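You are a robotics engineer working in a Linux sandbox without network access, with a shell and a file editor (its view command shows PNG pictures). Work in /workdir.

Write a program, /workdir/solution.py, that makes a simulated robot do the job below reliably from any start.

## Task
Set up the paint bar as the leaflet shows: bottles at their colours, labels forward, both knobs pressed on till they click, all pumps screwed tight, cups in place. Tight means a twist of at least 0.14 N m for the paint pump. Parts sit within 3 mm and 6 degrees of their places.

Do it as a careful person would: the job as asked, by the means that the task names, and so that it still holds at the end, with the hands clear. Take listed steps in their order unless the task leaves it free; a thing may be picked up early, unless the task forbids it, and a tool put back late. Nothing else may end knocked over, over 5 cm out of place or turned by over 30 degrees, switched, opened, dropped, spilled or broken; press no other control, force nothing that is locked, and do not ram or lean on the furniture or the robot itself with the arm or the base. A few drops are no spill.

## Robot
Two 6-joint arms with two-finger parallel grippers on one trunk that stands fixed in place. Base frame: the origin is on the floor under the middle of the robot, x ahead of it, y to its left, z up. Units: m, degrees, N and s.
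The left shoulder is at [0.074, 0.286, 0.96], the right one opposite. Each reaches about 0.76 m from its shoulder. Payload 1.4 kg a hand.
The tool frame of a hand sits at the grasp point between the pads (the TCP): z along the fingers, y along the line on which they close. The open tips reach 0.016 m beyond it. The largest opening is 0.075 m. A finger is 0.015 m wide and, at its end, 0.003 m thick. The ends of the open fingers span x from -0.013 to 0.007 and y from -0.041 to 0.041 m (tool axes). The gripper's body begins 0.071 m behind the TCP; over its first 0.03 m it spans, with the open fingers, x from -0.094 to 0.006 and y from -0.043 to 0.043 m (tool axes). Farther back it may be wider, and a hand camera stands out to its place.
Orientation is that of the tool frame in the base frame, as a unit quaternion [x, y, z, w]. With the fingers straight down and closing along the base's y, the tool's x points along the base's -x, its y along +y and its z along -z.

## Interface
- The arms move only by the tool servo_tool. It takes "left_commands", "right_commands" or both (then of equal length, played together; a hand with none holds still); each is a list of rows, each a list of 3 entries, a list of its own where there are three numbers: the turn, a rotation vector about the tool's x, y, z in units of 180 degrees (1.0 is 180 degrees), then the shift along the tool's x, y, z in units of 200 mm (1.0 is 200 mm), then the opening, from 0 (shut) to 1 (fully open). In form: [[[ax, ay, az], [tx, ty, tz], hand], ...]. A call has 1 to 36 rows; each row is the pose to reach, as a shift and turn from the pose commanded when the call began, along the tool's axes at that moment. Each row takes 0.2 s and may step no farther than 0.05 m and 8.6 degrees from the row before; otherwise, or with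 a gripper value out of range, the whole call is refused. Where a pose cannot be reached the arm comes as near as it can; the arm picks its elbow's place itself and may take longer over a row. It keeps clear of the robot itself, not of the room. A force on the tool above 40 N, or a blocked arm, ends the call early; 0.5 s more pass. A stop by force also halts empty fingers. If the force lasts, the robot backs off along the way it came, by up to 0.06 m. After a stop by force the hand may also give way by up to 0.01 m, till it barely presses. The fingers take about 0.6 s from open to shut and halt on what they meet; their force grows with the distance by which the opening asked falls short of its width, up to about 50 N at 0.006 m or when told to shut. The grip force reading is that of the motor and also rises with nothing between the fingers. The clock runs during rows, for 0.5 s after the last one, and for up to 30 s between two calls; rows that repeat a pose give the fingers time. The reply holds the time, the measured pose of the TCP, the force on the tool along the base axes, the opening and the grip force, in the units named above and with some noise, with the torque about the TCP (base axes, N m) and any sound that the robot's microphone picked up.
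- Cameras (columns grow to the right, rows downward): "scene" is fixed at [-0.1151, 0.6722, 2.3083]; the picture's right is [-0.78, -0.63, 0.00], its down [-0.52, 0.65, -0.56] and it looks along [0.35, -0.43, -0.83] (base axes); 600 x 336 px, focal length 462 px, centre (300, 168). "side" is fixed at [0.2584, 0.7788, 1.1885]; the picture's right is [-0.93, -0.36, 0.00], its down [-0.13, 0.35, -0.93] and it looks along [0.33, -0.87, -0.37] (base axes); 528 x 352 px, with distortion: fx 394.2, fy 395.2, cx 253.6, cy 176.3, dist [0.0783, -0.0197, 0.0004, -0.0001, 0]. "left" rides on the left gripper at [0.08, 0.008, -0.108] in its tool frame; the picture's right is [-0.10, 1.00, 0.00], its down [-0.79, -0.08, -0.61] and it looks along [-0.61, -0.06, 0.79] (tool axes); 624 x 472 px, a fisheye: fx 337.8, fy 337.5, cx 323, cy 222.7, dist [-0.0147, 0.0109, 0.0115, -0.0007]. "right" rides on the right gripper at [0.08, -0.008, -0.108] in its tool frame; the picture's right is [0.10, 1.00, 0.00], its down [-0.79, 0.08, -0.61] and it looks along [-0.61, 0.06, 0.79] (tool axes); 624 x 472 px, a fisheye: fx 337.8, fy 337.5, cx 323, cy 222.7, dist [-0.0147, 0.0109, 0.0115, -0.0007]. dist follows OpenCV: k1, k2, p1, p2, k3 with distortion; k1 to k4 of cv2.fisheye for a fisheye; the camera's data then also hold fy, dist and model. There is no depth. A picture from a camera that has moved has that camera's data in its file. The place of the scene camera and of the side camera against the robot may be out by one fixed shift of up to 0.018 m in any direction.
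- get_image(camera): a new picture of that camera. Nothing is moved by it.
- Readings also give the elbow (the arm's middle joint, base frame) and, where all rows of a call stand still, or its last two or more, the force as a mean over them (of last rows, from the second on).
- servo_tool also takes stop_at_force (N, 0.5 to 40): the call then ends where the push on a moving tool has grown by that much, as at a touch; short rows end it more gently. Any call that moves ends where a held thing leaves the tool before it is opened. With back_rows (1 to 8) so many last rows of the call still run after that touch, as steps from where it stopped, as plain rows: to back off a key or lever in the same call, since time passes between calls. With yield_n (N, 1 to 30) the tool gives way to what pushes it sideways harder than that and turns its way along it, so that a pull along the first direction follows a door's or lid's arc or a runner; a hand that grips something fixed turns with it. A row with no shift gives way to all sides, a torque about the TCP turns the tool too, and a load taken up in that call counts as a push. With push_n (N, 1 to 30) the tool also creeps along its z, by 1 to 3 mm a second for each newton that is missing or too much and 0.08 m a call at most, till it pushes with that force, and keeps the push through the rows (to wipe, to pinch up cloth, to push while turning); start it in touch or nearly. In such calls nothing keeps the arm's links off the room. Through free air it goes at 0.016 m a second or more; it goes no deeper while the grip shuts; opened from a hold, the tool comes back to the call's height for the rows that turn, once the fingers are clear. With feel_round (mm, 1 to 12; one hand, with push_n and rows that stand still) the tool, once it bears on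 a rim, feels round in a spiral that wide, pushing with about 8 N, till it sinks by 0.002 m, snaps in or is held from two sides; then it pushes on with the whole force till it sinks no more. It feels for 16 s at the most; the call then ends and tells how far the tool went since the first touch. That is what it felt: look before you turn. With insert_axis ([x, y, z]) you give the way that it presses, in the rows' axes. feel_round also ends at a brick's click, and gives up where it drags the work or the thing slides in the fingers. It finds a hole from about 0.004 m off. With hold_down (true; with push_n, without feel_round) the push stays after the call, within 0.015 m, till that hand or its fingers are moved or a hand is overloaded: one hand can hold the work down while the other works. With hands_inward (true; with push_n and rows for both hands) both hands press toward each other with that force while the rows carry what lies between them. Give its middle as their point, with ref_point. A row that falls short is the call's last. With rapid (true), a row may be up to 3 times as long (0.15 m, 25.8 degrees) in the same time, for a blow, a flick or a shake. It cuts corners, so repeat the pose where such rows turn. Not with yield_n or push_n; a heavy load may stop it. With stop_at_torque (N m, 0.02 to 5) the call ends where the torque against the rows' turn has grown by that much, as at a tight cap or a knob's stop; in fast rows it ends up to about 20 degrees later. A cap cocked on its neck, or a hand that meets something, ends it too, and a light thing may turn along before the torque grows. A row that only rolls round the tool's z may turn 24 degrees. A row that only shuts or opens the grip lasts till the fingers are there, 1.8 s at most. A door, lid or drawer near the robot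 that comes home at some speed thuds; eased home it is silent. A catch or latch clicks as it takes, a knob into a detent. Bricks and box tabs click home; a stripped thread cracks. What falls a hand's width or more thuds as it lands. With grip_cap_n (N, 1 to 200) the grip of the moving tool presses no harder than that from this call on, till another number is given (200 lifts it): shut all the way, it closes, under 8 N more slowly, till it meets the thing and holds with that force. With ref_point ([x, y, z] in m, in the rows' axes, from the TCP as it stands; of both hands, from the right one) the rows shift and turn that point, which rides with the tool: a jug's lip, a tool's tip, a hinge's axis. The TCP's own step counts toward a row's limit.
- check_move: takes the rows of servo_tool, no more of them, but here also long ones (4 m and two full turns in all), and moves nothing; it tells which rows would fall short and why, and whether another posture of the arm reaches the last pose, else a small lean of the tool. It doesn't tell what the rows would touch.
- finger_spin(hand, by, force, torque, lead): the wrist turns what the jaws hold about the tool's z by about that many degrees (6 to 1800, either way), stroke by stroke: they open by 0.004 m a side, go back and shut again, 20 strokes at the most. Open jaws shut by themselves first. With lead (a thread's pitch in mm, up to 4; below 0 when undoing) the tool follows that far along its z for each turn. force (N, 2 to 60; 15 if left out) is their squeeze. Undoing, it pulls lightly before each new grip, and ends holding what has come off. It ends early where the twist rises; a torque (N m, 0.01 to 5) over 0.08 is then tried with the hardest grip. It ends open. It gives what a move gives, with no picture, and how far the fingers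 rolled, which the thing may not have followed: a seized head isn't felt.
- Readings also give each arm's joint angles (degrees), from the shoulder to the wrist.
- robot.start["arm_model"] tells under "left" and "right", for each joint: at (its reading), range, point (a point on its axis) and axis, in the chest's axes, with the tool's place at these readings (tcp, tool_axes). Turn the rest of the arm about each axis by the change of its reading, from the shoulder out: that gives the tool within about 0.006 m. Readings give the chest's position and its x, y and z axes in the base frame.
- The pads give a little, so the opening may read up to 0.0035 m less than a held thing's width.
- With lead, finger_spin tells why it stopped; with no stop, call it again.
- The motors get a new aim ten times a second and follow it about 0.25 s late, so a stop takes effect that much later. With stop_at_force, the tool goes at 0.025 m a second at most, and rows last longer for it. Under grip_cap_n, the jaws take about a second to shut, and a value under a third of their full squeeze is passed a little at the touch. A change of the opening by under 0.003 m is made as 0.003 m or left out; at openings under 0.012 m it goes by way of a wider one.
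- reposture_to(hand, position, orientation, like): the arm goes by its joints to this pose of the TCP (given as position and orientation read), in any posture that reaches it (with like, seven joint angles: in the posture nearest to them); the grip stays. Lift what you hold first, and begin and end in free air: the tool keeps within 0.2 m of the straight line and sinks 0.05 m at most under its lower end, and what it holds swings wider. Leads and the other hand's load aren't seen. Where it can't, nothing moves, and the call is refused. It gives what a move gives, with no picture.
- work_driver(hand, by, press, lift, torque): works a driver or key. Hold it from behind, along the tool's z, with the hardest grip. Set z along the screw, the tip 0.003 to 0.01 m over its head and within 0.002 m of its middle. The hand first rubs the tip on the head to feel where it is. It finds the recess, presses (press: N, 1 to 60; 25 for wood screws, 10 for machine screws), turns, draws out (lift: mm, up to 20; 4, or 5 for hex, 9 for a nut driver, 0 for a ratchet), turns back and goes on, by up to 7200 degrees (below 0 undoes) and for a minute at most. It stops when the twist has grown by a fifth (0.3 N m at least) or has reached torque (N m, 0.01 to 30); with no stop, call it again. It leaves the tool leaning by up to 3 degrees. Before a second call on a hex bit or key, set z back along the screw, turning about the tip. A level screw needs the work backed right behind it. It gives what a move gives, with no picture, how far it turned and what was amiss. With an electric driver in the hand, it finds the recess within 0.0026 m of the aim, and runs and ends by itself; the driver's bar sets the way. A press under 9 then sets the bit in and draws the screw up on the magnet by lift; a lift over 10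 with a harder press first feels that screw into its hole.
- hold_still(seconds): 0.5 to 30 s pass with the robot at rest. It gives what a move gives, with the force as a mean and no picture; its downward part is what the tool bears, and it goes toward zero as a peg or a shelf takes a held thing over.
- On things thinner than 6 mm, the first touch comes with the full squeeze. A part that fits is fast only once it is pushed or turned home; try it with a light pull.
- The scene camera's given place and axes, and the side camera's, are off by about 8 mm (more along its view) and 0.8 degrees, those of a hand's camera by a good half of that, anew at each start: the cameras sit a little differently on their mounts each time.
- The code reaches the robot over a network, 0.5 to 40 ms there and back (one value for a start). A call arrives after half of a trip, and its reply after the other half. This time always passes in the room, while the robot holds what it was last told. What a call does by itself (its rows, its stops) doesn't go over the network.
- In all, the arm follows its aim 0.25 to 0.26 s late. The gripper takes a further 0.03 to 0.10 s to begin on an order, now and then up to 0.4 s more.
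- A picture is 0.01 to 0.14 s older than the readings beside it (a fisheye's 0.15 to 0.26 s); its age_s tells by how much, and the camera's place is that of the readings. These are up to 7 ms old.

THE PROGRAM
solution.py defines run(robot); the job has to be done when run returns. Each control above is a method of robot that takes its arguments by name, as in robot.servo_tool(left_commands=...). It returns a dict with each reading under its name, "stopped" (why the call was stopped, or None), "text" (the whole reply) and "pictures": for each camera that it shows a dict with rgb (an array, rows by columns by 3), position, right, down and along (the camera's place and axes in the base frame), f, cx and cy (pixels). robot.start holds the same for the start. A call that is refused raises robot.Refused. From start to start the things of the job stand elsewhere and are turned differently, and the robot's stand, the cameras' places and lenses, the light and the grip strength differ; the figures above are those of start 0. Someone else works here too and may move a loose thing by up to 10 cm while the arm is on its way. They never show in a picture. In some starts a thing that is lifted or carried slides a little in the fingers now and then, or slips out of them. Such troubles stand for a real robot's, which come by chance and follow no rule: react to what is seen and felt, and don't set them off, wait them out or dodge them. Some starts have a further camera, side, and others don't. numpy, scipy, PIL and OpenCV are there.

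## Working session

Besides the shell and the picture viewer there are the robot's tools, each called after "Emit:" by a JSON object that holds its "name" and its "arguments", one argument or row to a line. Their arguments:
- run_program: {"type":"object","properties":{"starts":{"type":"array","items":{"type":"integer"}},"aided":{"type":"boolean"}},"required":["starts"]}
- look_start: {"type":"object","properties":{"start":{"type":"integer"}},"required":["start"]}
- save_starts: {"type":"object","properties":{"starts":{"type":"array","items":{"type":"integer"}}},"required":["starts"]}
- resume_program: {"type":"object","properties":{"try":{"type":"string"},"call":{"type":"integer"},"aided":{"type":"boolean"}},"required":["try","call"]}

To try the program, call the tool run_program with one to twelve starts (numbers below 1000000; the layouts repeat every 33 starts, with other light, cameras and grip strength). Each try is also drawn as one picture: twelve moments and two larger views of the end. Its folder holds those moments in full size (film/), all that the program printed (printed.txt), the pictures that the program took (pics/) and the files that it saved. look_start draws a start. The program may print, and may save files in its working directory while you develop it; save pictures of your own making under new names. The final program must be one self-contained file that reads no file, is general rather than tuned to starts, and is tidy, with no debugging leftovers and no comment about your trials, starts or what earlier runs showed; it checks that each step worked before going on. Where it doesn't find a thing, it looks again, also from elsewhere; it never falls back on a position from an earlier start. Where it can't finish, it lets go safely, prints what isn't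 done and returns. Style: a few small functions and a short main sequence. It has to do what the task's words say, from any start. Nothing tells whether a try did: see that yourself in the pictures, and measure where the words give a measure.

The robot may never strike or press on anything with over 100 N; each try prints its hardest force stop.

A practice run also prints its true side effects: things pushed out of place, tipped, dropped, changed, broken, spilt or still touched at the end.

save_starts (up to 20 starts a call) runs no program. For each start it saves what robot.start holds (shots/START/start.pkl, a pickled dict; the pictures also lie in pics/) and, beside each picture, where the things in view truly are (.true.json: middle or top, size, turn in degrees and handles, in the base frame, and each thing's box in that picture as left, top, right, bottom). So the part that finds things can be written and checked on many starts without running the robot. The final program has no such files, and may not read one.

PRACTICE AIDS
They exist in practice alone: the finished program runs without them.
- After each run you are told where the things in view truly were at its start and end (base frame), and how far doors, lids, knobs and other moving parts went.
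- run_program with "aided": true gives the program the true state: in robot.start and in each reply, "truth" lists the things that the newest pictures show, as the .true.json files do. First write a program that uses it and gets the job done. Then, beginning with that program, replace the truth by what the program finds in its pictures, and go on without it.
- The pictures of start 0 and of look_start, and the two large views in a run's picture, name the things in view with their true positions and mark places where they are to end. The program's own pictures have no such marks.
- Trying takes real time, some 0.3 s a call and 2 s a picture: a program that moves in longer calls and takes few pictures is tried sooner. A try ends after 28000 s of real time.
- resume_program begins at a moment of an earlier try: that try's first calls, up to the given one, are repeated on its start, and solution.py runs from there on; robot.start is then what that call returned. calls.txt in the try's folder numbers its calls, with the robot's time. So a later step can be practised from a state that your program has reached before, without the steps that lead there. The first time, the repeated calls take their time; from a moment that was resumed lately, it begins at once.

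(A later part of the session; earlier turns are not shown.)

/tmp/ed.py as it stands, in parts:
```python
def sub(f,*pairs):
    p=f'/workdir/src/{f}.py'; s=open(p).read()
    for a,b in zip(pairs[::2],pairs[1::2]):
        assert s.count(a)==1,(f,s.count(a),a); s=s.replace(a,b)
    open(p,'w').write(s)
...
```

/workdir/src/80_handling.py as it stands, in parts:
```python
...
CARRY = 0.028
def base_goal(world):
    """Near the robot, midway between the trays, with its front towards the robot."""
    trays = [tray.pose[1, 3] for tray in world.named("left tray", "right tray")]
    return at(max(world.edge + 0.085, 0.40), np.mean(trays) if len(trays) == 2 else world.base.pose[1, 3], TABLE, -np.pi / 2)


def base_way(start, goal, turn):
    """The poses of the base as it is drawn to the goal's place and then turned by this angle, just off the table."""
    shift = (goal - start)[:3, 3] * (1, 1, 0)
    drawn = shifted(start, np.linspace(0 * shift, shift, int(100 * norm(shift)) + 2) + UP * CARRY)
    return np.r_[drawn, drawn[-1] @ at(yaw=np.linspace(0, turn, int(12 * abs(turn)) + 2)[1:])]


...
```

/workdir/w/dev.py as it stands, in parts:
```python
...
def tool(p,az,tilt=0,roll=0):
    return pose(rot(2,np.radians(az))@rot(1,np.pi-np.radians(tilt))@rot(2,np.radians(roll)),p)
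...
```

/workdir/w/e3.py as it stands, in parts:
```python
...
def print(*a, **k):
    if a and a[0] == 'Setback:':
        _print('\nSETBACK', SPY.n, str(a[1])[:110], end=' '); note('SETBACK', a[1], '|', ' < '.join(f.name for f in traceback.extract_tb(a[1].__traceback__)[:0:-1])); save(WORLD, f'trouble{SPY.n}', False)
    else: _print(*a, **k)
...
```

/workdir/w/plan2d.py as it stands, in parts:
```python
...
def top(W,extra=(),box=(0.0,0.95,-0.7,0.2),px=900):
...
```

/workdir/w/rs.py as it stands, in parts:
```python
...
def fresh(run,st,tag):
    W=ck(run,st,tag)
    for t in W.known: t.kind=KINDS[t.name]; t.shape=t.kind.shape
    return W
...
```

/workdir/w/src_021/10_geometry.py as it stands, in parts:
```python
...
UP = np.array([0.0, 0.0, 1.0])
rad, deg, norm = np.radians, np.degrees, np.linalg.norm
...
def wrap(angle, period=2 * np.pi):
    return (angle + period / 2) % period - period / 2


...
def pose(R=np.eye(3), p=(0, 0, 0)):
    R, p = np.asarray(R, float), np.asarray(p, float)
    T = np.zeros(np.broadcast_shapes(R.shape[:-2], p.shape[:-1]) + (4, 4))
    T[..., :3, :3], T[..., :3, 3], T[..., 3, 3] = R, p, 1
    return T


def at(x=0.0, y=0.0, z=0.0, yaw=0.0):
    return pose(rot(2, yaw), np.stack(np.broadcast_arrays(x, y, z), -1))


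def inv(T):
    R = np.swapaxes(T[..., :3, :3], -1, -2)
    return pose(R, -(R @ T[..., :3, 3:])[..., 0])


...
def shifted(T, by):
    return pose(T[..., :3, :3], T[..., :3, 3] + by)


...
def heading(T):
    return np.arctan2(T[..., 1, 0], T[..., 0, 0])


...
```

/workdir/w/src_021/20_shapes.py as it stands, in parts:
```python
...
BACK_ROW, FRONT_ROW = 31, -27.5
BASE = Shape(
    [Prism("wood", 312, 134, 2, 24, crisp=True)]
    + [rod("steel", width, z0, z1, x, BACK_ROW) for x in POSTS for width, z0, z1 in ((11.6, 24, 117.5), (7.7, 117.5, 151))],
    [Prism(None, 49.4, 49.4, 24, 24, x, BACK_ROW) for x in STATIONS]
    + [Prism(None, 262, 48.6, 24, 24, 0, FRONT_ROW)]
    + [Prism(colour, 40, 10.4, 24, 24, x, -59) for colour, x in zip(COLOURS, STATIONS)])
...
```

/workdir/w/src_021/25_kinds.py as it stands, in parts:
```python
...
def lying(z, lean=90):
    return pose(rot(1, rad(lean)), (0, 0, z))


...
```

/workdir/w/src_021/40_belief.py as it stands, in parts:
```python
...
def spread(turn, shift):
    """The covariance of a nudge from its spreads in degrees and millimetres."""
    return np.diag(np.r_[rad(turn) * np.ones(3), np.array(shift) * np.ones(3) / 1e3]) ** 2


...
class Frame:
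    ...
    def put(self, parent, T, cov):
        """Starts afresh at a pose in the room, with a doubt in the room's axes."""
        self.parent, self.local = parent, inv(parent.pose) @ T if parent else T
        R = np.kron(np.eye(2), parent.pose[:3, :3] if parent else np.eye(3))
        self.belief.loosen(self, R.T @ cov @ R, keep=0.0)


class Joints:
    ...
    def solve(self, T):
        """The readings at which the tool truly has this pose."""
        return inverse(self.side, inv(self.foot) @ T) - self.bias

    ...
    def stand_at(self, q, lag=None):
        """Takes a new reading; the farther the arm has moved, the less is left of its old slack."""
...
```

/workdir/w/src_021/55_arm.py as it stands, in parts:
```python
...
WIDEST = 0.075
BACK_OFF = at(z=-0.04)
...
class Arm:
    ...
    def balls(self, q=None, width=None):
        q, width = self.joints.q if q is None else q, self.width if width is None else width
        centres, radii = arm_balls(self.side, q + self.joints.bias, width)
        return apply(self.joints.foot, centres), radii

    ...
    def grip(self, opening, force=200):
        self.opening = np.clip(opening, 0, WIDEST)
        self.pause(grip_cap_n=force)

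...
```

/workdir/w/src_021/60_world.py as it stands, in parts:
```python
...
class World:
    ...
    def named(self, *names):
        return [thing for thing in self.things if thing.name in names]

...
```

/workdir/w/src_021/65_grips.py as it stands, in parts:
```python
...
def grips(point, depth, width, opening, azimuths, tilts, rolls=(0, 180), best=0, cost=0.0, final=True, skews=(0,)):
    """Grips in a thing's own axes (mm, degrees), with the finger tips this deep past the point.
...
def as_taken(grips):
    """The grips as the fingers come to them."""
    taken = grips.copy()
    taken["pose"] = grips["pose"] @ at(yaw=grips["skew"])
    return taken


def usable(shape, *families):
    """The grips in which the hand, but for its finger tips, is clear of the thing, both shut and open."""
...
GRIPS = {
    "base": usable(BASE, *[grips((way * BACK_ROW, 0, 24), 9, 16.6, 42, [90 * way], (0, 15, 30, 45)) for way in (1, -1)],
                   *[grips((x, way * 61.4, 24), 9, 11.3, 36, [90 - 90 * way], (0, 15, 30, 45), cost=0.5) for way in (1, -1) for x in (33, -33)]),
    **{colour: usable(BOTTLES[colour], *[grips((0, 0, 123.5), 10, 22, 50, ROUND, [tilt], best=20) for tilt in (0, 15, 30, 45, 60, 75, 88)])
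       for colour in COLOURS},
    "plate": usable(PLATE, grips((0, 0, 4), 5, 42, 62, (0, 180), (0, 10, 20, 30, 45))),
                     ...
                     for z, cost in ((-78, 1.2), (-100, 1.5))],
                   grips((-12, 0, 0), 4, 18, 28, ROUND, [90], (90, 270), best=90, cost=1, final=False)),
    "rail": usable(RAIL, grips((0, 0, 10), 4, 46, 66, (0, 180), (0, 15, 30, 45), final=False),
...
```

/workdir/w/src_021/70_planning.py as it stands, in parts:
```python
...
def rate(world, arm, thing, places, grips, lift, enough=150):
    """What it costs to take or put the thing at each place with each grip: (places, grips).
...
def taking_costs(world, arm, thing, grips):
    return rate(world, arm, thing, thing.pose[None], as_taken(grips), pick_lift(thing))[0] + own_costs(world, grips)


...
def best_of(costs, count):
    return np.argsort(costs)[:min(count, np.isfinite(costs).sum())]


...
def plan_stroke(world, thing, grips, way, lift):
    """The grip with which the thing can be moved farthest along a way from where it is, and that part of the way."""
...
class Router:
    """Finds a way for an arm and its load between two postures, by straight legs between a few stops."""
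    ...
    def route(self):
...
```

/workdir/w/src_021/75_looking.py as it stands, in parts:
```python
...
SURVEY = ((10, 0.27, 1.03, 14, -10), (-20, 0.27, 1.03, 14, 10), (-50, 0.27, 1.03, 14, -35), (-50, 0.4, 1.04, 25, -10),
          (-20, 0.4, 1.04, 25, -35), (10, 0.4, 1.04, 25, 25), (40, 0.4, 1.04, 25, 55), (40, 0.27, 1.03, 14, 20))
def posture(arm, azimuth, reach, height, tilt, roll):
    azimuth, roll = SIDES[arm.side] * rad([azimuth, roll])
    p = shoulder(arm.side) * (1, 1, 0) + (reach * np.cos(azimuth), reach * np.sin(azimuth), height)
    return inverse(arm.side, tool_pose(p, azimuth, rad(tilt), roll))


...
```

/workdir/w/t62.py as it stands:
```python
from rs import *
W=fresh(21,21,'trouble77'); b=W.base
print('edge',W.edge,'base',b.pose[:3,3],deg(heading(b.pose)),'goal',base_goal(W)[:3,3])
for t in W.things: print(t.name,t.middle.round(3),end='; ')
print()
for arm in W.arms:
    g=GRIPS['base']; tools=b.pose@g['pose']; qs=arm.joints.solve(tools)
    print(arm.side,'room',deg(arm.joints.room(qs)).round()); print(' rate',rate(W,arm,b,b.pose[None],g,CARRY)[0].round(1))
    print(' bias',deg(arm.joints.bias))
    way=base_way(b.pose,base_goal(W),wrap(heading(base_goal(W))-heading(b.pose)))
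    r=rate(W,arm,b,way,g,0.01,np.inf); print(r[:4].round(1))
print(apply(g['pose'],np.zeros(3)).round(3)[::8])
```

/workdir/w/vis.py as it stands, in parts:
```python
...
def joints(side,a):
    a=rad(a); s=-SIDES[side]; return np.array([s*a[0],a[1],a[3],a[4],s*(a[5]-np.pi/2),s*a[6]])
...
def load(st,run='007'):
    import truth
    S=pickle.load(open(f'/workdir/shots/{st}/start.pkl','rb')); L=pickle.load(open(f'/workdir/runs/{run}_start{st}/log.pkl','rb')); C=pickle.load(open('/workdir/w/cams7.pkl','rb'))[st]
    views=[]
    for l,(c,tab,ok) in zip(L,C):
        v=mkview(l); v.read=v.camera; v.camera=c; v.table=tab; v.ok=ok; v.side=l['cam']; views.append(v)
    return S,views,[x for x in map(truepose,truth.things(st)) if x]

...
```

```bash
cd /workdir; cat src/10_geometry.py | head -100; cat w/plan2d.py; cat w/lg.sh; cat w/build.py
```

```text
# ---------------------------------------------------------------- poses

UP = np.array([0.0, 0.0, 1.0])
rad, deg, norm = np.radians, np.degrees, np.linalg.norm


def unit(v):
    return v / np.maximum(norm(v, axis=-1, keepdims=True), 1e-12)


def wrap(angle, period=2 * np.pi):
    return (angle + period / 2) % period - period / 2


def rot(axis, angle):
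    """Rotation matrices about the x (0), y (1) or z (2) axis."""
    angle = np.asarray(angle, float)
    i, j = (axis + 1) % 3, (axis + 2) % 3
    R = np.zeros(angle.shape + (3, 3))
    R[..., axis, axis] = 1
    R[..., i, i] = R[..., j, j] = np.cos(angle)
    R[..., j, i] = np.sin(angle)
    R[..., i, j] = -np.sin(angle)
    return R


def pose(R=np.eye(3), p=(0, 0, 0)):
    R, p = np.asarray(R, float), np.asarray(p, float)
    T = np.zeros(np.broadcast_shapes(R.shape[:-2], p.shape[:-1]) + (4, 4))
    T[..., :3, :3], T[..., :3, 3], T[..., 3, 3] = R, p, 1
    return T


def at(x=0.0, y=0.0, z=0.0, yaw=0.0):
    return pose(rot(2, yaw), np.stack(np.broadcast_arrays(x, y, z), -1))


def inv(T):
    R = np.swapaxes(T[..., :3, :3], -1, -2)
    return pose(R, -(R @ T[..., :3, 3:])[..., 0])


def apply(T, points):
    """Points (n, 3) under one pose or many: (..., n, 3)."""
    points = np.asarray(points, float)
    shift = T[..., :3, 3] if points.ndim == 1 else T[..., None, :3, 3]
    return points @ np.swapaxes(T[..., :3, :3], -1, -2) + shift


def shifted(T, by):
    return pose(T[..., :3, :3], T[..., :3, 3] + by)


def rotvec(R):
    return Rotation.from_matrix(R[..., :3, :3]).as_rotvec()


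def nudged(T, step):
    """T turned about its own origin by step[:3] and shifted by step[3:], both in outer axes."""
    return pose(Rotation.from_rotvec(step[..., :3]).as_matrix() @ T[..., :3, :3], T[..., :3, 3] + step[..., 3:])


def gap(A, B):
    """The step that nudges A into B."""
    return np.concatenate([rotvec(B[..., :3, :3] @ np.swapaxes(A[..., :3, :3], -1, -2)), (B - A)[..., :3, 3]], -1)


def between(A, B, shares):
    return nudged(A, np.outer(shares, gap(A, B)))


def heading(T):
    return np.arctan2(T[..., 1, 0], T[..., 0, 0])


def lean(T):
    return np.arccos(np.clip(T[..., 2, 2], -1, 1))


def grid(*axes):
    return [a.ravel() for a in np.meshgrid(*axes, indexing="ij")]


# ---------------------------------------------------------------- the arms' kinematics

SIDES = {"left": 1, "right": -1}
UPPER_ARM, FOREARM, ELBOW_BEND, WRIST = 0.264, 0.2522, rad(13.76), 0.0738
TCP_FROM_WRIST = np.array([0.044, 0.0, 0.1664])
JOINT_MIN = rad([-125, -60, 24, -88, -88, -118])
JOINT_MAX = rad([125, 118, 160, 88, 88, 118])


def shoulder(side):
    return np.array([0.06, 0.3 * SIDES[side], 0.96])


def chain(side, q):
    """The six joints' axes, a point on each, and the tool's pose."""
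    q1, q2, q3, q4, q5, q6 = np.moveaxis(np.asarray(q, float), -1, 0)
    turret = rot(2, q1)
from rs import *
def top(W,extra=(),box=(0.0,0.95,-0.7,0.2),px=900):
    s=px/(box[1]-box[0]); im=np.full((px,int(s*(box[3]-box[2])),3),255,np.uint8)
    def P(p): return (int((box[3]-p[1])*s),int((box[1]-p[0])*s))
    cv2.line(im,P((W.edge,-1)),P((W.edge,1)),(150,150,150),1)
    for t in W.things:
        for p in apply(t.pose,t.shape.skin): cv2.circle(im,P(p),1,(0,0,0) if t.name=='pump' else (200,120,0),-1)
    for (c,r),col in extra:
        for a,b in zip(c,r): cv2.circle(im,P(a),max(int(b*s),1),col,1)
    return im
if __name__=='__main__':
    W=fresh(21,28,'trouble1108'); t=[p for p in W.named('pump') if not p.parent][0]; arm=W.arms[1]
    print(t.pose.round(3), [(x.name,x.pose[:3,3].round(3)) for x in W.named('rack','right tray')])
    g=GRIPS['pump']; T=t.pose@as_taken(g)['pose']; q=arm.joints.solve(T); room=deg(arm.joints.room(q)); ok=room>0
    print(len(g),ok.sum())
    S=W.obstacles(t,*W.arms); names=[x.name for x in W.things if x is not t]+['trunk','table']
    rows=[]
    for k in np.where(ok)[0]:
        c,r=arm.balls(q[k],g['opening'][k]); cl=[clearance([s],c,r).min() for s in S]
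        rows.append((min(cl),k,names[int(np.argmin(cl))]))
    rows.sort(reverse=True)
    for cl,k,n in rows[:14]: print('%.1f'%(1e3*cl),n,'room %.0f'%room[k],'tilt %.0f'%deg(np.arccos(-T[k,2,2])),'w',g['width'][k],'skew %.0f'%deg(g['skew'][k]),deg(q[k]).round(), T[k,:3,3].round(3))
    k=rows[0][1]; cv2.imwrite('a.png',top(W,[(arm.balls(q[k],g['opening'][k]),(0,0,255))]))
#!/bin/bash
# lg.sh run start from to
awk -v a=$3 -v b=$4 '{if ($1+0>0) n=$1+0; if (n>=a && n<=b) print}' /workdir/runs/$(printf %03d $((10#$1)))_start$2/log.txt | grep -v "rows=1  p" | grep -v " pic " | sed "s/servo_ //; s/left joints allow.*//; s/right joints allow.*//; s/ M=\[[^]]*\]/${M:+&}/; s/stop_at_force/saf/; s/  */ /g" | cut -c1-${W:-190}
import glob
def source(upto='99'): return ''.join(open(f).read() for f in sorted(glob.glob('/workdir/src/*.py')) if f.split('/')[-1][:2]<=upto)
if __name__=='__main__':
    import sys
    s=source()
    if sys.argv[1]!='final': s='''__name__ = 'sol'
import sys
class _M:
    def __getattr__(s, n):
        if n not in globals(): raise AttributeError(n)
        return globals()[n]
sys.modules['sol'] = _M()
'''+s+open('/workdir/w/h.py').read()+open(sys.argv[1]).read()
    compile(s,'solution.py','exec'); open('/workdir/solution.py','w').write(s)
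```

```bash
cd /workdir; sed -n '/^STATIONS/,$p' src/20_shapes.py | cut -c1-220; cd w; python t62.py
```

```text
STATIONS = (-99, -33, 33, 99)
POSTS = (-143, 143)
BACK_ROW, FRONT_ROW = 31, -27.5

BASE = Shape(
    [Prism("wood", 312, 134, 2, 24, crisp=True)]
    + [rod("steel", width, z0, z1, x, BACK_ROW) for x in POSTS for width, z0, z1 in ((11.6, 24, 117.5), (7.7, 117.5, 151))],
    [Prism(None, 49.4, 49.4, 24, 24, x, BACK_ROW) for x in STATIONS]
    + [Prism(None, 262, 48.6, 24, 24, 0, FRONT_ROW)]
    + [Prism(colour, 40, 10.4, 24, 24, x, -59) for colour, x in zip(COLOURS, STATIONS)])
BOTTLES = {colour: Shape([Prism(colour, 47.2, 47.2, 0, 106, corner=3), rod(colour, 22, 106, 136)], [rod(None, 18, 136, 136)])
           for colour in COLOURS}
PLATE = Shape([Prism("wood", 306, 42, 0, 8, crisp=True)],
              [rod(None, 28, 8, 8, x) for x in STATIONS] + [rod(None, 8.4, 8, 8, x) for x in POSTS])
RAIL = Shape([Prism("slate", 260, 46, 0, 16, crisp=True)], [rod(None, 34, 16, 16, x) for x in STATIONS])
CUP = Shape([rod("cup", 30, 0, 31.5, flare=8.6)])
KNOB = Shape([rod("teal", 18.4, -14.5, 14.5)])
PUMP = Shape([rod("white", 6, -107.5, -40), rod("white", 12, -33, -9), rod("black", 33, -9, 9),
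              rod("black", 9, 9, 24.5), rod("black", 21, 24.5, 35.3)], bulges=[Prism("black", 20, 9, 26, 35, 17.5)])
RACK = Shape([Prism("wood", 292, 40, 97.5, 105, crisp=True)] + [Prism("wood", 8, 40, 0, 97.5, x) for x in (-142, 142)],
             [rod(None, 15.4, 105, 105, x) for x in (-109, -36.3, 36.3, 109)])
TRAY = Shape([Prism("tray", 330, 250, 0, 6, crisp=True), Prism("wood", 8, 250, 6, 16, 163)])
LEAFLET = Shape([Prism("white", 300, 424, -2, 0, 150, crisp=True)])


edge 0.31600000000000017 base [0.56 0.02 0.74] -92.50626417798603 goal [0.4  0.02 0.74]
base [0.56 0.02 0.82]; left tray [0.52 0.33 0.75]; right tray [ 0.52 -0.29  0.75]; rack [ 0.52 -0.36  0.8 ]; blue [0.57 0.42 0.81]; red [0.72 0.37 0.81]; yellow [0.54 0.33 0.81]; white [0.62 0.31 0.81]; plate [ 0.51 -0.21  0.76]; rail [0.51 0.24 0.75]; leaflet [0.83 0.02 0.87]; cup [0.38 0.3  0.76]; cup [0.47 0.33 0.76]; cup [0.46 0.41 0.76]; cup [0.38 0.44 0.76]; knob [ 0.37 -0.29  0.76]; knob [ 0.52 -0.29  0.76]; pump [ 0.49 -0.37  0.82]; pump [ 0.56 -0.37  0.82]; pump [ 0.68 -0.33  0.76]; 
left room [ -90.  -52.  -64.    7.  -52.  -90.  -82. -104.  -98.  -83.  -87.  -76.  -87.  -74.  -74.  -87.  -83.  -94.  -83.  -98.]
 rate [inf inf inf inf inf inf inf inf inf inf inf inf inf inf inf inf inf inf inf inf]
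 bias [-0.2   0.49 -0.13 -1.38 -0.25  5.11]
[[inf inf inf inf inf inf inf inf inf inf inf inf inf inf inf inf inf inf inf inf]
 [inf inf inf 1.9 inf inf inf inf inf inf inf inf inf inf inf inf inf inf inf inf]
 [inf inf inf 1.5 inf inf inf inf inf inf inf inf inf inf inf inf inf inf inf inf]
 [inf inf inf 1.3 inf inf inf inf inf inf inf inf inf inf inf inf inf inf inf inf]]
right room [ -96.  -65.  -74.  -43.  -65.  -96.  -89. -109.  -77.  -94.  -90. -103.  -90. -108. -108.  -90.  -94.  -80.  -94.  -77.]
 rate [inf inf inf inf inf inf inf inf inf inf inf inf inf inf inf inf inf inf inf inf]
 bias [-0.09  0.63 -0.31 -0.5   1.19 -0.86]
[[inf inf inf inf inf inf inf inf inf inf inf inf inf inf inf inf inf inf inf inf]
 [inf inf inf inf inf inf inf inf inf inf inf inf inf inf inf inf inf inf inf inf]
 [inf inf inf inf inf inf inf inf inf inf inf inf inf inf inf inf inf inf inf inf]
 [inf inf inf inf inf inf inf inf inf inf inf inf inf inf inf inf inf inf inf inf]]
[[ 0.    0.03  0.03]
 [ 0.03  0.06  0.03]
 [-0.03  0.06  0.03]]
```

```bash
cd /workdir/w; cat ed.py; cat > /tmp/p1.py <<'EOF'
from ed import *
sub('65_grips',
'''usable(BASE, *[grips((way * BACK_ROW, 0, 24), 9, 16.6, 42, [90 * way], (0, 15, 30, 45)) for way in (1, -1)],
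''','''usable(BASE, *[grips((way * BACK_ROW, y, 24), 9, 16.6, 42, [90 * way], (0, 15, 30, 45, 52, 60), cost=abs(y) / 10)
                           for way in (1, -1) for y in (0, 66, -66)],
''',
'''                   grips((-12, 0, 0), 4, 18, 28''','''                   *[grips((0, 0, z), 2, width, width + 10, np.arange(0, 360, 7.5), np.arange(20, 161, 10), best=90, cost=3, final=False, skews=skews)
                     for z, width, skews in ((30, 21, (-10, 0, 10)), (17, 9, (-10, 0, 10)), (-100, 6, (-26, -13, 0, 13, 26)))],
                   grips((-12, 0, 0), 4, 18, 28''')
EOF
python /tmp/p1.py 2>&1 || (cp /tmp/p1.py ./_p.py && python _p.py); cat > t64.py <<'EOF'
import time; t0=time.time()
from rs import *
print('import',time.time()-t0,len(GRIPS['pump']),len(GRIPS['base']))
W=fresh(21,21,'trouble77'); b=W.base; W.setbacks=0
for arm in W.arms:
    g=GRIPS['base']; r=rate(W,arm,b,b.pose[None],g,CARRY)[0]; print(arm.side,[(round(r[k],1),round(g['cost'][k],1),(1e3*g['pose'][k,:3,3]).round().tolist()) for k in best_of(r,8)])
goal=base_goal(W); p=plan_stroke(W,b,GRIPS['base'],base_way(b.pose,goal,wrap(heading(goal)-heading(b.pose))),CARRY); print(p.cost,p.arm.side,p.grip['cost'],len(p.place))
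for run,st,tag in ((21,28,'trouble1108'),(21,29,'pump9'),(20,20,'pump9'),(20,12,'pump9'),(21,26,'trouble1770')):
    W=fresh(run,st,tag); W.setbacks=0
    for t in [p for p in W.named('pump') if not p.parent]:
      for arm in W.arms:
        t0=time.time(); c=taking_costs(W,arm,t,GRIPS['pump']); g=GRIPS['pump']
        if np.isfinite(c).any(): print(st,arm.side,t.pose[:3,3].round(3),t.pose[:3,2].round(2),'%.1fs'%(time.time()-t0),[(round(c[k],1),round(g['cost'][k],1),int(1e3*g['width'][k]),round(deg(g['skew'][k]))) for k in best_of(c,5)])
EOF
python t64.py
```

```text
def sub(f,*pairs):
    p=f'/workdir/src/{f}.py'; s=open(p).read()
    for a,b in zip(pairs[::2],pairs[1::2]):
        assert s.count(a)==1,(f,s.count(a),a); s=s.replace(a,b)
    open(p,'w').write(s)
def swap(f,start,end,new):
    p=f'/workdir/src/{f}.py'; s=open(p).read(); a=s.index(start); b=s.index(end,a+1) if end else len(s)
    open(p,'w').write(s[:a]+new+s[b:])
import 1.9884188175201416 16703 36
left [(np.float64(1.3), np.float64(7.1), [-66.0, 28.0, 30.0])]
right [(np.float64(1.7), np.float64(7.1), [66.0, 27.0, 30.0])]
9.000877500318966 left 7.1 19
28 right [ 0.71 -0.37  0.76] [-0.  1.  0.] 0.3s [(np.float64(7.5), np.float64(4.3), 21, 10), (np.float64(8.1), np.float64(5.3), 6, -26), (np.float64(8.6), np.float64(5.2), 6, -26), (np.float64(8.7), np.float64(5.5), 6, -26), (np.float64(8.7), np.float64(4.0), 21, -10)]
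29 right [ 0.72 -0.48  0.76] [-0.36 -0.93 -0.  ] 0.2s [(np.float64(5.9), np.float64(1.8), 6, 0), (np.float64(6.4), np.float64(2.9), 6, -13), (np.float64(6.5), np.float64(3.7), 6, 26), (np.float64(6.7), np.float64(3.8), 6, 26), (np.float64(6.8), np.float64(3.3), 6, 0)]
20 right [ 0.72 -0.43  0.76] [ 0.32 -0.95 -0.05] 0.4s [(np.float64(4.7), np.float64(2.3), 6, 0), (np.float64(5.2), np.float64(2.0), 6, 0), (np.float64(5.7), np.float64(3.4), 6, -13), (np.float64(6.2), np.float64(2.9), 6, 13), (np.float64(6.5), np.float64(3.4), 6, 13)]
12 right [ 0.6  -0.41  0.76] [-0.15  0.99 -0.  ] 0.4s [(np.float64(3.0), np.float64(0.8), 12, 0), (np.float64(3.4), np.float64(1.7), 6, 0), (np.float64(3.5), np.float64(1.5), 21, 0), (np.float64(3.5), np.float64(1.7), 6, 0), (np.float64(3.9), np.float64(1.7), 6, 0)]
```

```bash
cd /workdir/w; python - <<'EOF'
from ed import *
sub('65_grips','(0, 15, 30, 45, 52, 60), cost=abs(y) / 10)','(0, 15, 30, 45), cost=abs(y) / 2)')
EOF
W=220 ./lg.sh 21 26 1730 1772 | tail -32; cat > t65.py <<'EOF'
from plan2d import *
W=fresh(21,26,'trouble1770')
for a in W.arms: print(a.side,a.load and a.load.name,a.pose[:3,3].round(3),deg(a.joints.q).round())
for t in W.named('pump'): print(t.pose[:3,3].round(3),t.pose[:3,2].round(2),t.parent)
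cv2.imwrite('a.png',top(W,[(a.balls(),(0,0,255)) for a in W.arms],box=(0,0.9,-0.55,0.35),px=700))
EOF
python t65.py
```

```text
1738 t=2677.4 r rows=5 p=[ 628.4 -366.9 887. ] F=[1.0, -0.7, 0.4] w=75.1 err=[-1.6 2. -2.9] 0.3 
1739 t=2682.6 r rows=23 p=[ 266.2 -474.7 1035.2] F=[1.9, 0.1, 0.9] w=75.1 err=[-0.6 -1.1 5.2] 0.5 
1740 t=2690.5 r rows=23 p=[ 731.9 -203.4 838.7] F=[-3.1, -1.5, 0.3] w=75.1 err=[-4.7 5.4 -1.6] 0.9 
1743 t=2696.4 r rows=23 p=[ 265.3 -475.4 1023.7] F=[1.1, -1.0, 0.4] w=75.1 err=[-1.5 -1.8 -6.3] 1.1 
1744 t=2700.6 r rows=18 p=[ 553.4 -417.4 908.6] F=[-1.4, 0.4, 0.1] w=75.1 err=[-1.4 2.1 -4.3] 0.4 
1745 t=2702.5 r rows=7 p=[ 659.5 -360.3 805.2] F=[-1.5, -0.3, -0.2] w=75.1 err=[1.8 1. 0.8] 0.6 
1748 t=2705.8 r rows=10 p=[ 490.5 -395.9 966.4] F=[1.6, -1.2, 0.2] w=75.1 err=[ 0.1 -0.3 -4.9] 0.2 
1749 t=2710.0 r rows=18 p=[ 262.9 -474.1 1030.6] F=[0.4, -0.7, 1.4] w=75.1 err=[-3.9 -0.5 0.6] 0.9 
# missing []
1750 t=2717.3 r rows=17 p=[ 631.9 -368.9 907.3] F=[-1.4, 0.8, -0.5] w=75.1 err=[-4.2 3. -0.4] 0.7 
1751 t=2718.6 r rows=4 p=[ 635.1 -371.1 828.4] F=[0.9, 0.0, 0.5] w=75.1 err=[-0.5 0.5 0.8] 0.5 
# look 1753 r pum 0.38/89(1)
# take pump right cost 8.2 tilt 72 w 6 signs [ 3.7 2.9 0. -0.8]
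1754 t=2723.0 r rows=1 {'grip_cap_n': 200} p=[ 632.7 -372.4 824.9] F=[0.4, 0.8, 1.2] w=20.6 
1755 t=2728.3 r rows=6 p=[ 658.7 -437.6 923.3] F=[-0.2, 0.1, -1.0] w=20.6 err=[-1.8 -1.5 -3.5] 0.1 
1756 t=2729.8 r rows=5 p=[ 638.1 -549.4 948.5] F=[-0.1, -0.5, 0.3] w=20.6 err=[ 1.4 -2.4 -0.8] 0.6 
1757 t=2731.8 r rows=7 p=[ 598.9 -637.5 802.5] F=[-1.7, 1.9, 1.7] w=20.6 err=[ 4. -0.2 1. ] 0.8 
1758 t=2733.5 r rows=6 p=[ 609.9 -523.2 776. ] F=[0.0, -1.3, -1.0] w=20.6 err=[ 2.1 0.1 -3.5] 0.2 
# look 1760 r pum 0.41/28!(1)
1761 t=2735.5 r rows=3 p=[ 631.1 -520.1 780.3] F=[-1.3, 0.5, 0.7] w=20.6 err=[3.4 0.2 6. ] 0.8 
1762 t=2736.4 r rows=2 p=[ 628.2 -519.4 772.3] F=[-0.7, 0.0, 1.2] w=20.6 err=[ 0.4 0.7 -2.1] 0.2 
# look 1764 r pum 0.27/34!(2)
1765 t=2738.3 r rows=3 p=[ 644.7 -522. 767.4] F=[-0.3, -0.2, 0.4] w=20.6 err=[-1. 0.8 -0.9] 0.2 
1766 t=2739.3 r rows=2 p=[ 647.2 -520.1 766.7] F=[-0.6, 0.7, 0.6] w=20.6 err=[ 0.4 -0.2 -1.7] 0.4 
1767 t=2741.1 r rows=1 {'grip_cap_n': 30} p=[ 652.3 -521.1 778.8] F=[-0.6, -0.2, 2.0] w=5.5 
1768 t=2743.0 r rows=4 p=[ 653. -519.6 790.3] F=[0.6, 0.4, 0.1] w=4.9 err=[0.7 1.5 1.5] 0.9 
# look 1770 r pum 0.39/12!(2)
# width 4.9 pump true [381. 295. 28.] yaw -68 tilt 105 z [0.728, 0.808] | mine [382.5 286.4 30.8] yaw 77.8 tilt 105.1
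# SETBACK the right arm finds no free way | travel < set_down < fetch < install
# [trouble1770] call 1770 t=2744 cpu=234
1771 t=2749.9 r rows=5 p=[ 690.2 -614.9 801.2] F=[-1.1, 1.1, 1.4] w=4.9 err=[-1.5 -2.3 -3.2] 0.9 
1772 t=2751.3 r rows=4 p=[ 646.3 -590.5 801. ] F=[0.3, -1.0, -1.8] w=4.9 err=[-1. 1.6 -3.4] 0.4 
left None [0.27 0.47 1.03] [37. -3. 96. 74. -0. 17.]
right pump [ 0.66 -0.52  0.79] [-31.  70.  81. -44. -31.  69.]
[ 0.43 -0.11  0.88] [ 0. -0.  1.] <vis.Thing object at 0x7fbf097ebcb0>
[0.43 0.02 0.88] [-0.  0.  1.] <vis.Thing object at 0x7fbf097ebcb0>
[ 0.43 -0.05  0.88] [-0. -0.  1.] <vis.Thing object at 0x7fbf097ebcb0>
[ 0.69 -0.43  0.76] [ 0.27  0.93 -0.26] <vis.Joints object at 0x7fbf082fd310>
```

```bash
cd /workdir/w; grep -n "^# \(SETBACK\|missing\|take\|done\|width\)" ../runs/021_start26/log.txt | sed -n '/pump/,$p' | cut -c1-170 | head -60
```

```text
(no output)
```

View /workdir/w/a.png

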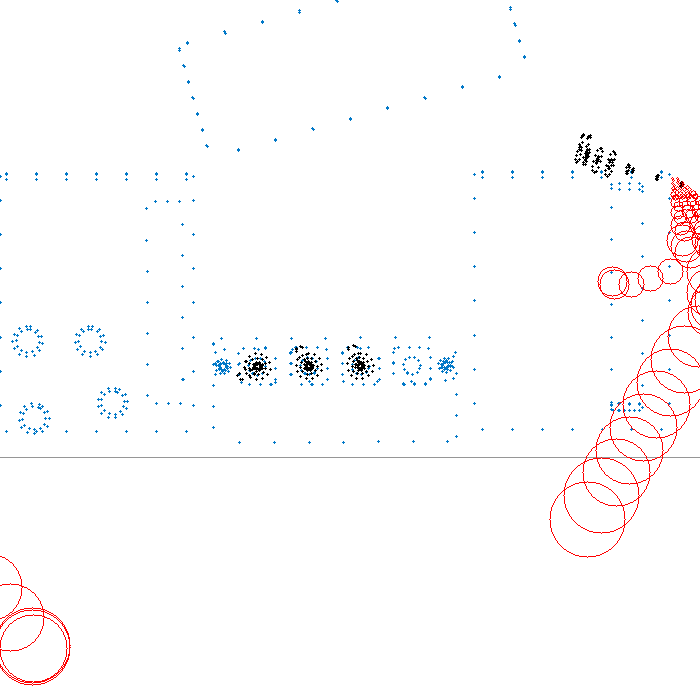

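```bash
cd /workdir/w; grep -a "SETBACK\|# missing\|# take\|# done\|# width" ../runs/021_start26/log.txt | sed -n '/pump/,$p' | cut -c1-150 | head -50; tail -c 1500 ../runs/021_start26/printed.txt
```

```text
#  SETBACK no pump is to be seen | handiest < fetch < install
#  SETBACK no pump is to be seen | handiest < fetch < install
#  SETBACK no pump is to be seen | handiest < fetch < install
#  SETBACK no pump is to be seen | handiest < fetch < install
#  SETBACK no pump is to be seen | handiest < fetch < install
#  SETBACK no pump is to be seen | handiest < fetch < install
#  SETBACK no pump is to be seen | handiest < fetch < install
#  SETBACK no pump is to be seen | handiest < fetch < install
#  SETBACK the right arm finds no free way | travel < set_down < fetch < install
missing [('pump', 1)] su74 wh141 ye182 re230 bl283 pl337 kn401 kn511 pu699 pu850 
SETBACK 1080 the right arm was stopped in row 3 (right hand): the held thing left the tool; the commanded pose is now the m missing [('pump', 1)] pu1157 
SETBACK 1157 no pump is to be seen missing [('pump', 1)] 
SETBACK 1231 no pump is to be seen missing [('pump', 1)] 
SETBACK 1305 no pump is to be seen missing [('pump', 1)] 
SETBACK 1379 no pump is to be seen missing [('pump', 1)] 
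SETBACK 1454 no pump is to be seen missing [('pump', 1)] 
SETBACK 1529 no pump is to be seen missing [('pump', 1)] 
SETBACK 1603 no pump is to be seen missing [('pump', 1)] 
SETBACK 1679 no pump is to be seen 
SETBACK 1770 the right arm finds no free way en1788 
undone ['pump', 'rail', 'cup', 'cup', 'cup', 'cup'] cpu 237
```

```bash
cd /workdir/w; W=170 ./lg.sh 21 26 1060 1082 | tail -22; grep -a "#  take pump\|#  width.*pump" ../runs/021_start26/log.txt | cut -c1-170; ls ../runs/021_start26/; python - <<'EOF'
from rs import *
W=fresh(21,26,'survey')
print([(t.name,t.pose[:3,3].round(3)) for t in W.named('pump','rack','base')])
EOF
```

```text
1062 t=1535.3 r rows=3 p=[ 431. -110.9 916.6] F=[0.1, -0.7, 0.0] w=44.7 err=[1.8 0.1 3.3] 0.9 
1063 t=1536.2 r rows=2 p=[ 429.2 -111.9 912.4] F=[-0.7, -0.8, -0.5] w=44.7 err=[-0.2 -0.5 -0.8] 0.3 
# look 1065 r bas 0.70/114(1) pum 0.54/64(0) blu 0.55/57(3) red 0.23/18!(1) pla 0.23/41!(2) pum 0.56/50(0)
1066 t=1538.3 r rows=3 p=[ 429.3 -107.7 893.4] F=[0.0, 0.0, 0.9] w=44.7 err=[0.7 1.8 0.3] 0.2 
1067 t=1539.2 r rows=2 p=[ 427.6 -110.2 889.5] F=[0.8, 0.2, 0.2] w=44.7 err=[-1. -0.7 -3.6] 0.3 
1068 t=1540.1 r rows=2 p=[ 427.8 -111.2 891.4] F=[0.0, -0.3, -0.9] w=44.7 err=[-1.4 -0.5 -1.6] 0.3 
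1069 t=1541.1 r rows=2 p=[ 428.8 -110.2 893.6] F=[1.7, 0.4, -0.1] w=44.7 err=[-0.7 1. 0.6] 0.2 
1070 t=1542.4 r rows=1 {'grip_cap_n': 18} p=[ 426.8 -112.6 893.6] F=[1.2, 0.1, -0.6] w=34.8 
# stroke right 20 w 34.8 14.9 pump true [ 28. 31. 103.] yaw -117 tilt 2 z [0.771, 0.916] | mine [ 27.2 31.1 102.2] yaw 175.0 tilt 0.1
1071 t=1545.4 r rows=10 p=[ 430.1 -110. 891.1] F=[-1.2, -0.9, 0.2] w=31.6 err=[ 4.1 1.8 -2.3] 1.2 P[-0. -0. -2.]
# turned 30 twist [0.13, 0.17, 0.13] [-1.3 -0.3 0.9] None
1074 t=1550.0 r rows=10 p=[ 435.6 -106.1 891.4] F=[0.1, 1.0, 0.8] w=30.4 err=[ 9.7 4.6 -1.8] 2.6 P[-0. -0. -2.]
# turned 60 twist [0.12] [0.1 1. 0.8] None
1075 t=1552.5 r rows=10 p=[ 444.2 -106.1 890.7] F=[2.3, 2.4, 0.8] w=25.5 err=[17.7 3.6 -2.3] 5.4 P[-0. -0. -2.]
# turned 90 twist [0.38, 0.38, 0.36] [2.4 2.5 1.7] None
1078 t=1555.6 r rows=3 p=[446.7 -98.7 891. ] F=[-0.9, 0.7, -0.4] w=11.9 stopped in row 3 (right hand): the held thing left the tool; the comma err=[2.5 7.4 0.3] 1.7 P[0. 
1079 t=1556.5 r rows=1 {'grip_cap_n': 200} p=[446.6 -96.4 891.1] F=[-0.8, -0.2, 0.0] w=44.9 
1080 t=1558.1 r rows=5 p=[ 438.9 -100. 929.1] F=[0.3, 0.1, -0.7] w=44.9 err=[-0.8 -0.4 -1.3] 0.2 
# SETBACK the right arm was stopped in row 3 (right hand): the held thing left the tool; the commanded pose is now the measured one | take_stop < play < follow < _f < gli
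# [trouble1080] call 1080 t=1558 cpu=105
1081 t=1559.2 r rows=3 p=[ 421.3 -109.5 969.8] F=[0.8, -0.1, 0.3] w=44.9 err=[-0. 0.1 0.7] 0.0 
1082 t=1563.0 r rows=16 p=[ 266.3 -473.9 1030.8] F=[1.0, -1.2, 1.6] w=44.9 err=[-0.5 -0.3 0.8] 0.5 
#  take pump right cost 3.6 tilt 30 w 6 signs [20.9  6.6 -5.  -9.3]
#  width 4.6 pump true [329. -27.  32.] yaw 163 tilt 90 z [0.751, 0.793] | mine [328.4 -27.5  34.2] yaw 162.0 tilt 90.0
#  take pump right cost 3.3 tilt 11 w 33 signs [ 1.5  1.2  0.4 -0.9]
#  width 31.3 pump true [265.  28.  31.] yaw 21 tilt 90 z [0.75, 0.792] | mine [264.9  26.5  30.8] yaw -160.3 tilt 90.3
#  take pump right cost 4.4 tilt 50 w 33 signs [ 5.3  5.2 -1.1 -2.7]
#  width 31.3 pump true [400.  43.  23.] yaw 19 tilt 89 z [0.734, 0.792] | mine [403.4  41.5  23.7] yaw 15.6 tilt 88.0
#  take pump right cost 3.8 tilt 21 w 6 signs [ 15.9  -2.4 -12.2 -12.6]
#  width 4.6 pump true [322. 154.  25.] yaw 142 tilt 91 z [0.742, 0.788] | mine [323.2 153.2  27.8] yaw 143.1 tilt 91.1
#  take pump right cost 3.7 tilt 11 w 33 signs [ 1.6  0.1 -1.2 -1.3]
#  width 31.6 pump true [238.  32.  29.] yaw -175 tilt 91 z [0.747, 0.792] | mine [237.   31.5  30.3] yaw -172.3 tilt 90.7
#  take pump right cost 8.2 tilt 72 w 6 signs [ 3.7  2.9  0.  -0.8]
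#  width 4.9 pump true [381. 295.  28.] yaw -68 tilt 105 z [0.728, 0.808] | mine [382.5 286.4  30.8] yaw 77.8 tilt 105.1
calls.txt
ck_blue3.pkl
ck_end.pkl
ck_knob5.pkl
ck_knob6.pkl
ck_plate4.pkl
ck_pump7.pkl
ck_pump8.pkl
ck_pump9.pkl
ck_red2.pkl
ck_survey.pkl
ck_trouble1080.pkl
ck_trouble1157.pkl
ck_trouble1231.pkl
ck_trouble1305.pkl
ck_trouble1379.pkl
ck_trouble1454.pkl
ck_trouble1529.pkl
ck_trouble1603.pkl
ck_trouble1679.pkl
ck_trouble1770.pkl
ck_white0.pkl
ck_yellow1.pkl
film
film.png
fr.pkl
log.txt
pics
printed.txt
solution.py
v_1004.pkl
v_1007.pkl
v_102.pkl
v_1027.pkl
v_1030.pkl
v_1044.pkl
v_1047.pkl
v_106.pkl
v_1061.pkl
v_1065.pkl
v_116.pkl
v_124.pkl
v_126.pkl
v_135.pkl
v_137.pkl
v_141.pkl
v_146.pkl
v_150.pkl
v_158.pkl
v_167.pkl
v_169.pkl
v_1753.pkl
v_176.pkl
v_1760.pkl
v_1764.pkl
v_1770.pkl
v_178.pkl
v_1780.pkl
v_1786.pkl
v_182.pkl
v_187.pkl
v_191.pkl
v_199.pkl
v_207.pkl
v_209.pkl
v_213.pkl
v_215.pkl
v_224.pkl
v_226.pkl
v_230.pkl
v_236.pkl
v_240.pkl
v_245.pkl
v_256.pkl
v_258.pkl
v_261.pkl
v_263.pkl
v_267.pkl
v_269.pkl
v_277.pkl
v_279.pkl
v_283.pkl
v_289.pkl
v_293.pkl
v_303.pkl
v_311.pkl
v_313.pkl
v_331.pkl
v_333.pkl
v_337.pkl
v_342.pkl
v_346.pkl
v_350.pkl
v_355.pkl
v_363.pkl
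v_365.pkl
v_369.pkl
v_371.pkl
v_378.pkl
v_380.pkl
v_384.pkl
v_390.pkl
v_393.pkl
v_406.pkl
v_410.pkl
v_414.pkl
v_420.pkl
v_426.pkl
v_432.pkl
v_435.pkl
v_439.pkl
v_443.pkl
v_452.pkl
v_460.pkl
v_462.pkl
v_465.pkl
v_467.pkl
v_470.pkl
v_472.pkl
v_487.pkl
v_489.pkl
v_493.pkl
v_500.pkl
v_504.pkl
v_514.pkl
v_518.pkl
v_521.pkl
v_528.pkl
v_532.pkl
v_538.pkl
v_541.pkl
v_545.pkl
v_549.pkl
v_556.pkl
v_564.pkl
v_566.pkl
v_571.pkl
v_573.pkl
v_580.pkl
v_582.pkl
v_586.pkl
v_592.pkl
v_595.pkl
v_612.pkl
v_616.pkl
v_630.pkl
v_633.pkl
v_648.pkl
v_652.pkl
v_668.pkl
v_671.pkl
v_688.pkl
v_691.pkl
v_704.pkl
v_708.pkl
v_711.pkl
v_716.pkl
v_724.pkl
v_726.pkl
v_731.pkl
v_733.pkl
v_744.pkl
v_746.pkl
v_750.pkl
v_756.pkl
v_759.pkl
v_774.pkl
v_777.pkl
v_797.pkl
v_80.pkl
v_800.pkl
v_815.pkl
v_818.pkl
v_836.pkl
v_839.pkl
v_84.pkl
v_854.pkl
v_858.pkl
v_862.pkl
v_867.pkl
v_870.pkl
v_876.pkl
v_879.pkl
v_883.pkl
v_887.pkl
v_893.pkl
v_899.pkl
v_901.pkl
v_904.pkl
v_906.pkl
v_911.pkl
v_913.pkl
v_915.pkl
v_917.pkl
v_919.pkl
v_921.pkl
v_932.pkl
v_934.pkl
v_938.pkl
v_944.pkl
v_948.pkl
v_95.pkl
v_964.pkl
v_967.pkl
v_984.pkl
v_987.pkl
[('base', array([ 0.56, -0.09,  0.74])), ('rack', array([ 0.52, -0.46,  0.75])), ('pump', array([ 0.58, -0.43,  0.76])), ('pump', array([ 0.4 , -0.42,  0.76])), ('pump', array([ 0.41, -0.49,  0.76]))]
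```

```bash
cd /workdir/w; cat > t66.py <<'EOF'
from rs import *
import time,copy
def case(run,st,tag):
    W=fresh(run,st,tag); W.setbacks=0; arm=W.arms[1]
    if st==26:
        t=arm.load; arm.load=None; V=fresh(21,26,'trouble1679'); 
        t.put(None,at(0.695,-0.425,0.7565,rad(90-12))@lying(0,91)@at(yaw=np.arctan2(t.pose[2,1],-t.pose[2,0])*0+rad(61)),spread(1,1))
    t=[p for p in W.named('pump') if not p.parent][0]
    for a in W.arms: a.joints.stand_at(posture(a,*SURVEY[-1])); a.width=WIDEST
    return W,arm,t
def trial(W,arm,t,g):
    T0=t.pose; home=posture(arm,*SURVEY[-1]); arm.joints.stand_at(home); arm.width=g['opening']; tool=T0@as_taken(g)['pose']
    t0=time.time(); a=Router(W,arm,arm.joints.solve(tool@BACK_OFF)).route(); t1=time.time()
    arm.joints.stand_at(arm.joints.solve(shifted(tool,UP*0.01))); arm.width=g['width']; t.put(arm.joints,arm.pose@inv(g['pose']),spread(1,1)); arm.load=t
    b=Router(W,arm,posture(arm,20,0.35,0.93,40,0)).route(); t2=time.time()
    t.put(None,T0,spread(1,1)); arm.load=None; arm.joints.stand_at(home)
    return '%s%.0fs %s%.0fs'%('I' if a else '-',t1-t0,'O' if b else '-',t2-t1)
CASES=((21,28,'trouble1108'),(21,29,'pump9'),(21,26,'trouble1770'),(20,20,'pump9'))
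if __name__=='__main__':
  for c in CASES:
    W,arm,t=case(*c); G=GRIPS['pump']; costs=taking_costs(W,arm,t,G); print(c[1],t.pose[:3,3].round(3),t.pose[:3,2].round(2),W.named('rack')[0].pose[:3,3].round(3),np.isfinite(costs).sum())
    for k in best_of(costs,8):
        g=G[k]; T=t.pose@as_taken(g)['pose']; print('  %.1f w%d sk%d tilt %.0f az %.0f camz %.0f'%(costs[k],1e3*g['width'],deg(g['skew']),deg(np.arccos(-T[2,2])),deg(np.arctan2(T[1,2],T[0,2])),1e3*(T@arm.mount)[2,3]),trial(W,arm,t,g),flush=True)
EOF
timeout 570 python t66.py
```

```text
28 [ 0.71 -0.37  0.76] [-0.  1.  0.] [ 0.51 -0.41  0.74] 8
  7.5 w21 sk10 tilt 39 az -52 camz 819 I0s O0s
  8.1 w6 sk-26 tilt 65 az 11 camz 777 I1s -4s
  8.6 w6 sk-26 tilt 64 az 0 camz 773 I1s -4s
  8.7 w21 sk-10 tilt 29 az -21 camz 885 I0s O0s
  8.7 w6 sk-26 tilt 66 az 22 camz 779 I0s -4s
  9.5 w6 sk26 tilt 43 az 15 camz 875 I0s O1s
  12.9 w21 sk-10 tilt 27 az 0 camz 874 I0s O0s
  16.5 w6 sk26 tilt 34 az 0 camz 874 I0s O0s
29 [ 0.72 -0.48  0.76] [-0.36 -0.93 -0.  ] [ 0.51 -0.45  0.74] 20
  5.9 w6 sk0 tilt 51 az -47 camz 810 I0s O0s
  6.5 w6 sk-13 tilt 60 az -44 camz 783 I0s O0s
  6.5 w6 sk26 tilt 58 az -21 camz 794 I0s -3s
  6.7 w6 sk26 tilt 59 az -9 camz 787 I1s -3s
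  6.8 w6 sk0 tilt 58 az -45 camz 801 I0s O0s
  7.0 w6 sk0 tilt 51 az -47 camz 811 I0s O0s
  7.1 w6 sk-13 tilt 58 az -45 camz 787 I0s O0s
  7.8 w6 sk-26 tilt 60 az -44 camz 770 I0s O0s
26 [ 0.69 -0.42  0.76] [ 0.21  0.98 -0.02] [ 0.52 -0.46  0.74] 23
  6.7 w6 sk26 tilt 40 az 2 camz 878 I0s O0s
  7.4 w6 sk13 tilt 37 az 3 camz 872 I0s O0s
  7.8 w6 sk26 tilt 37 az 3 camz 882 I0s O0s
  8.3 w6 sk-26 tilt 68 az 9 camz 776 I0s -3s
  8.5 w6 sk-26 tilt 67 az -2 camz 773 I1s -3s
  9.2 w6 sk-26 tilt 69 az 20 camz 777 I0s -5s
  10.3 w6 sk26 tilt 40 az 18 camz 888 I0s O0s
  11.5 w6 sk-13 tilt 69 az -2 camz 782 I2s O1s
20 [ 0.72 -0.43  0.76] [ 0.32 -0.95 -0.05] [ 0.53 -0.41  0.74] 33
  4.7 w6 sk0 tilt 49 az -59 camz 782 I0s O0s
  5.2 w6 sk0 tilt 30 az -46 camz 903 I0s -7s
  5.7 w6 sk-13 tilt 51 az -51 camz 775 I0s O0s
  6.2 w6 sk13 tilt 29 az -19 camz 883 I0s O0s
  6.5 w6 sk13 tilt 49 az -59 camz 787 I0s O0s
  6.5 w6 sk0 tilt 21 az -2 camz 888 I0s O0s
  6.5 w6 sk0 tilt 26 az -25 camz 897 I0s O0s
  7.0 w6 sk-26 tilt 43 az -44 camz 794 I0s O0s
```

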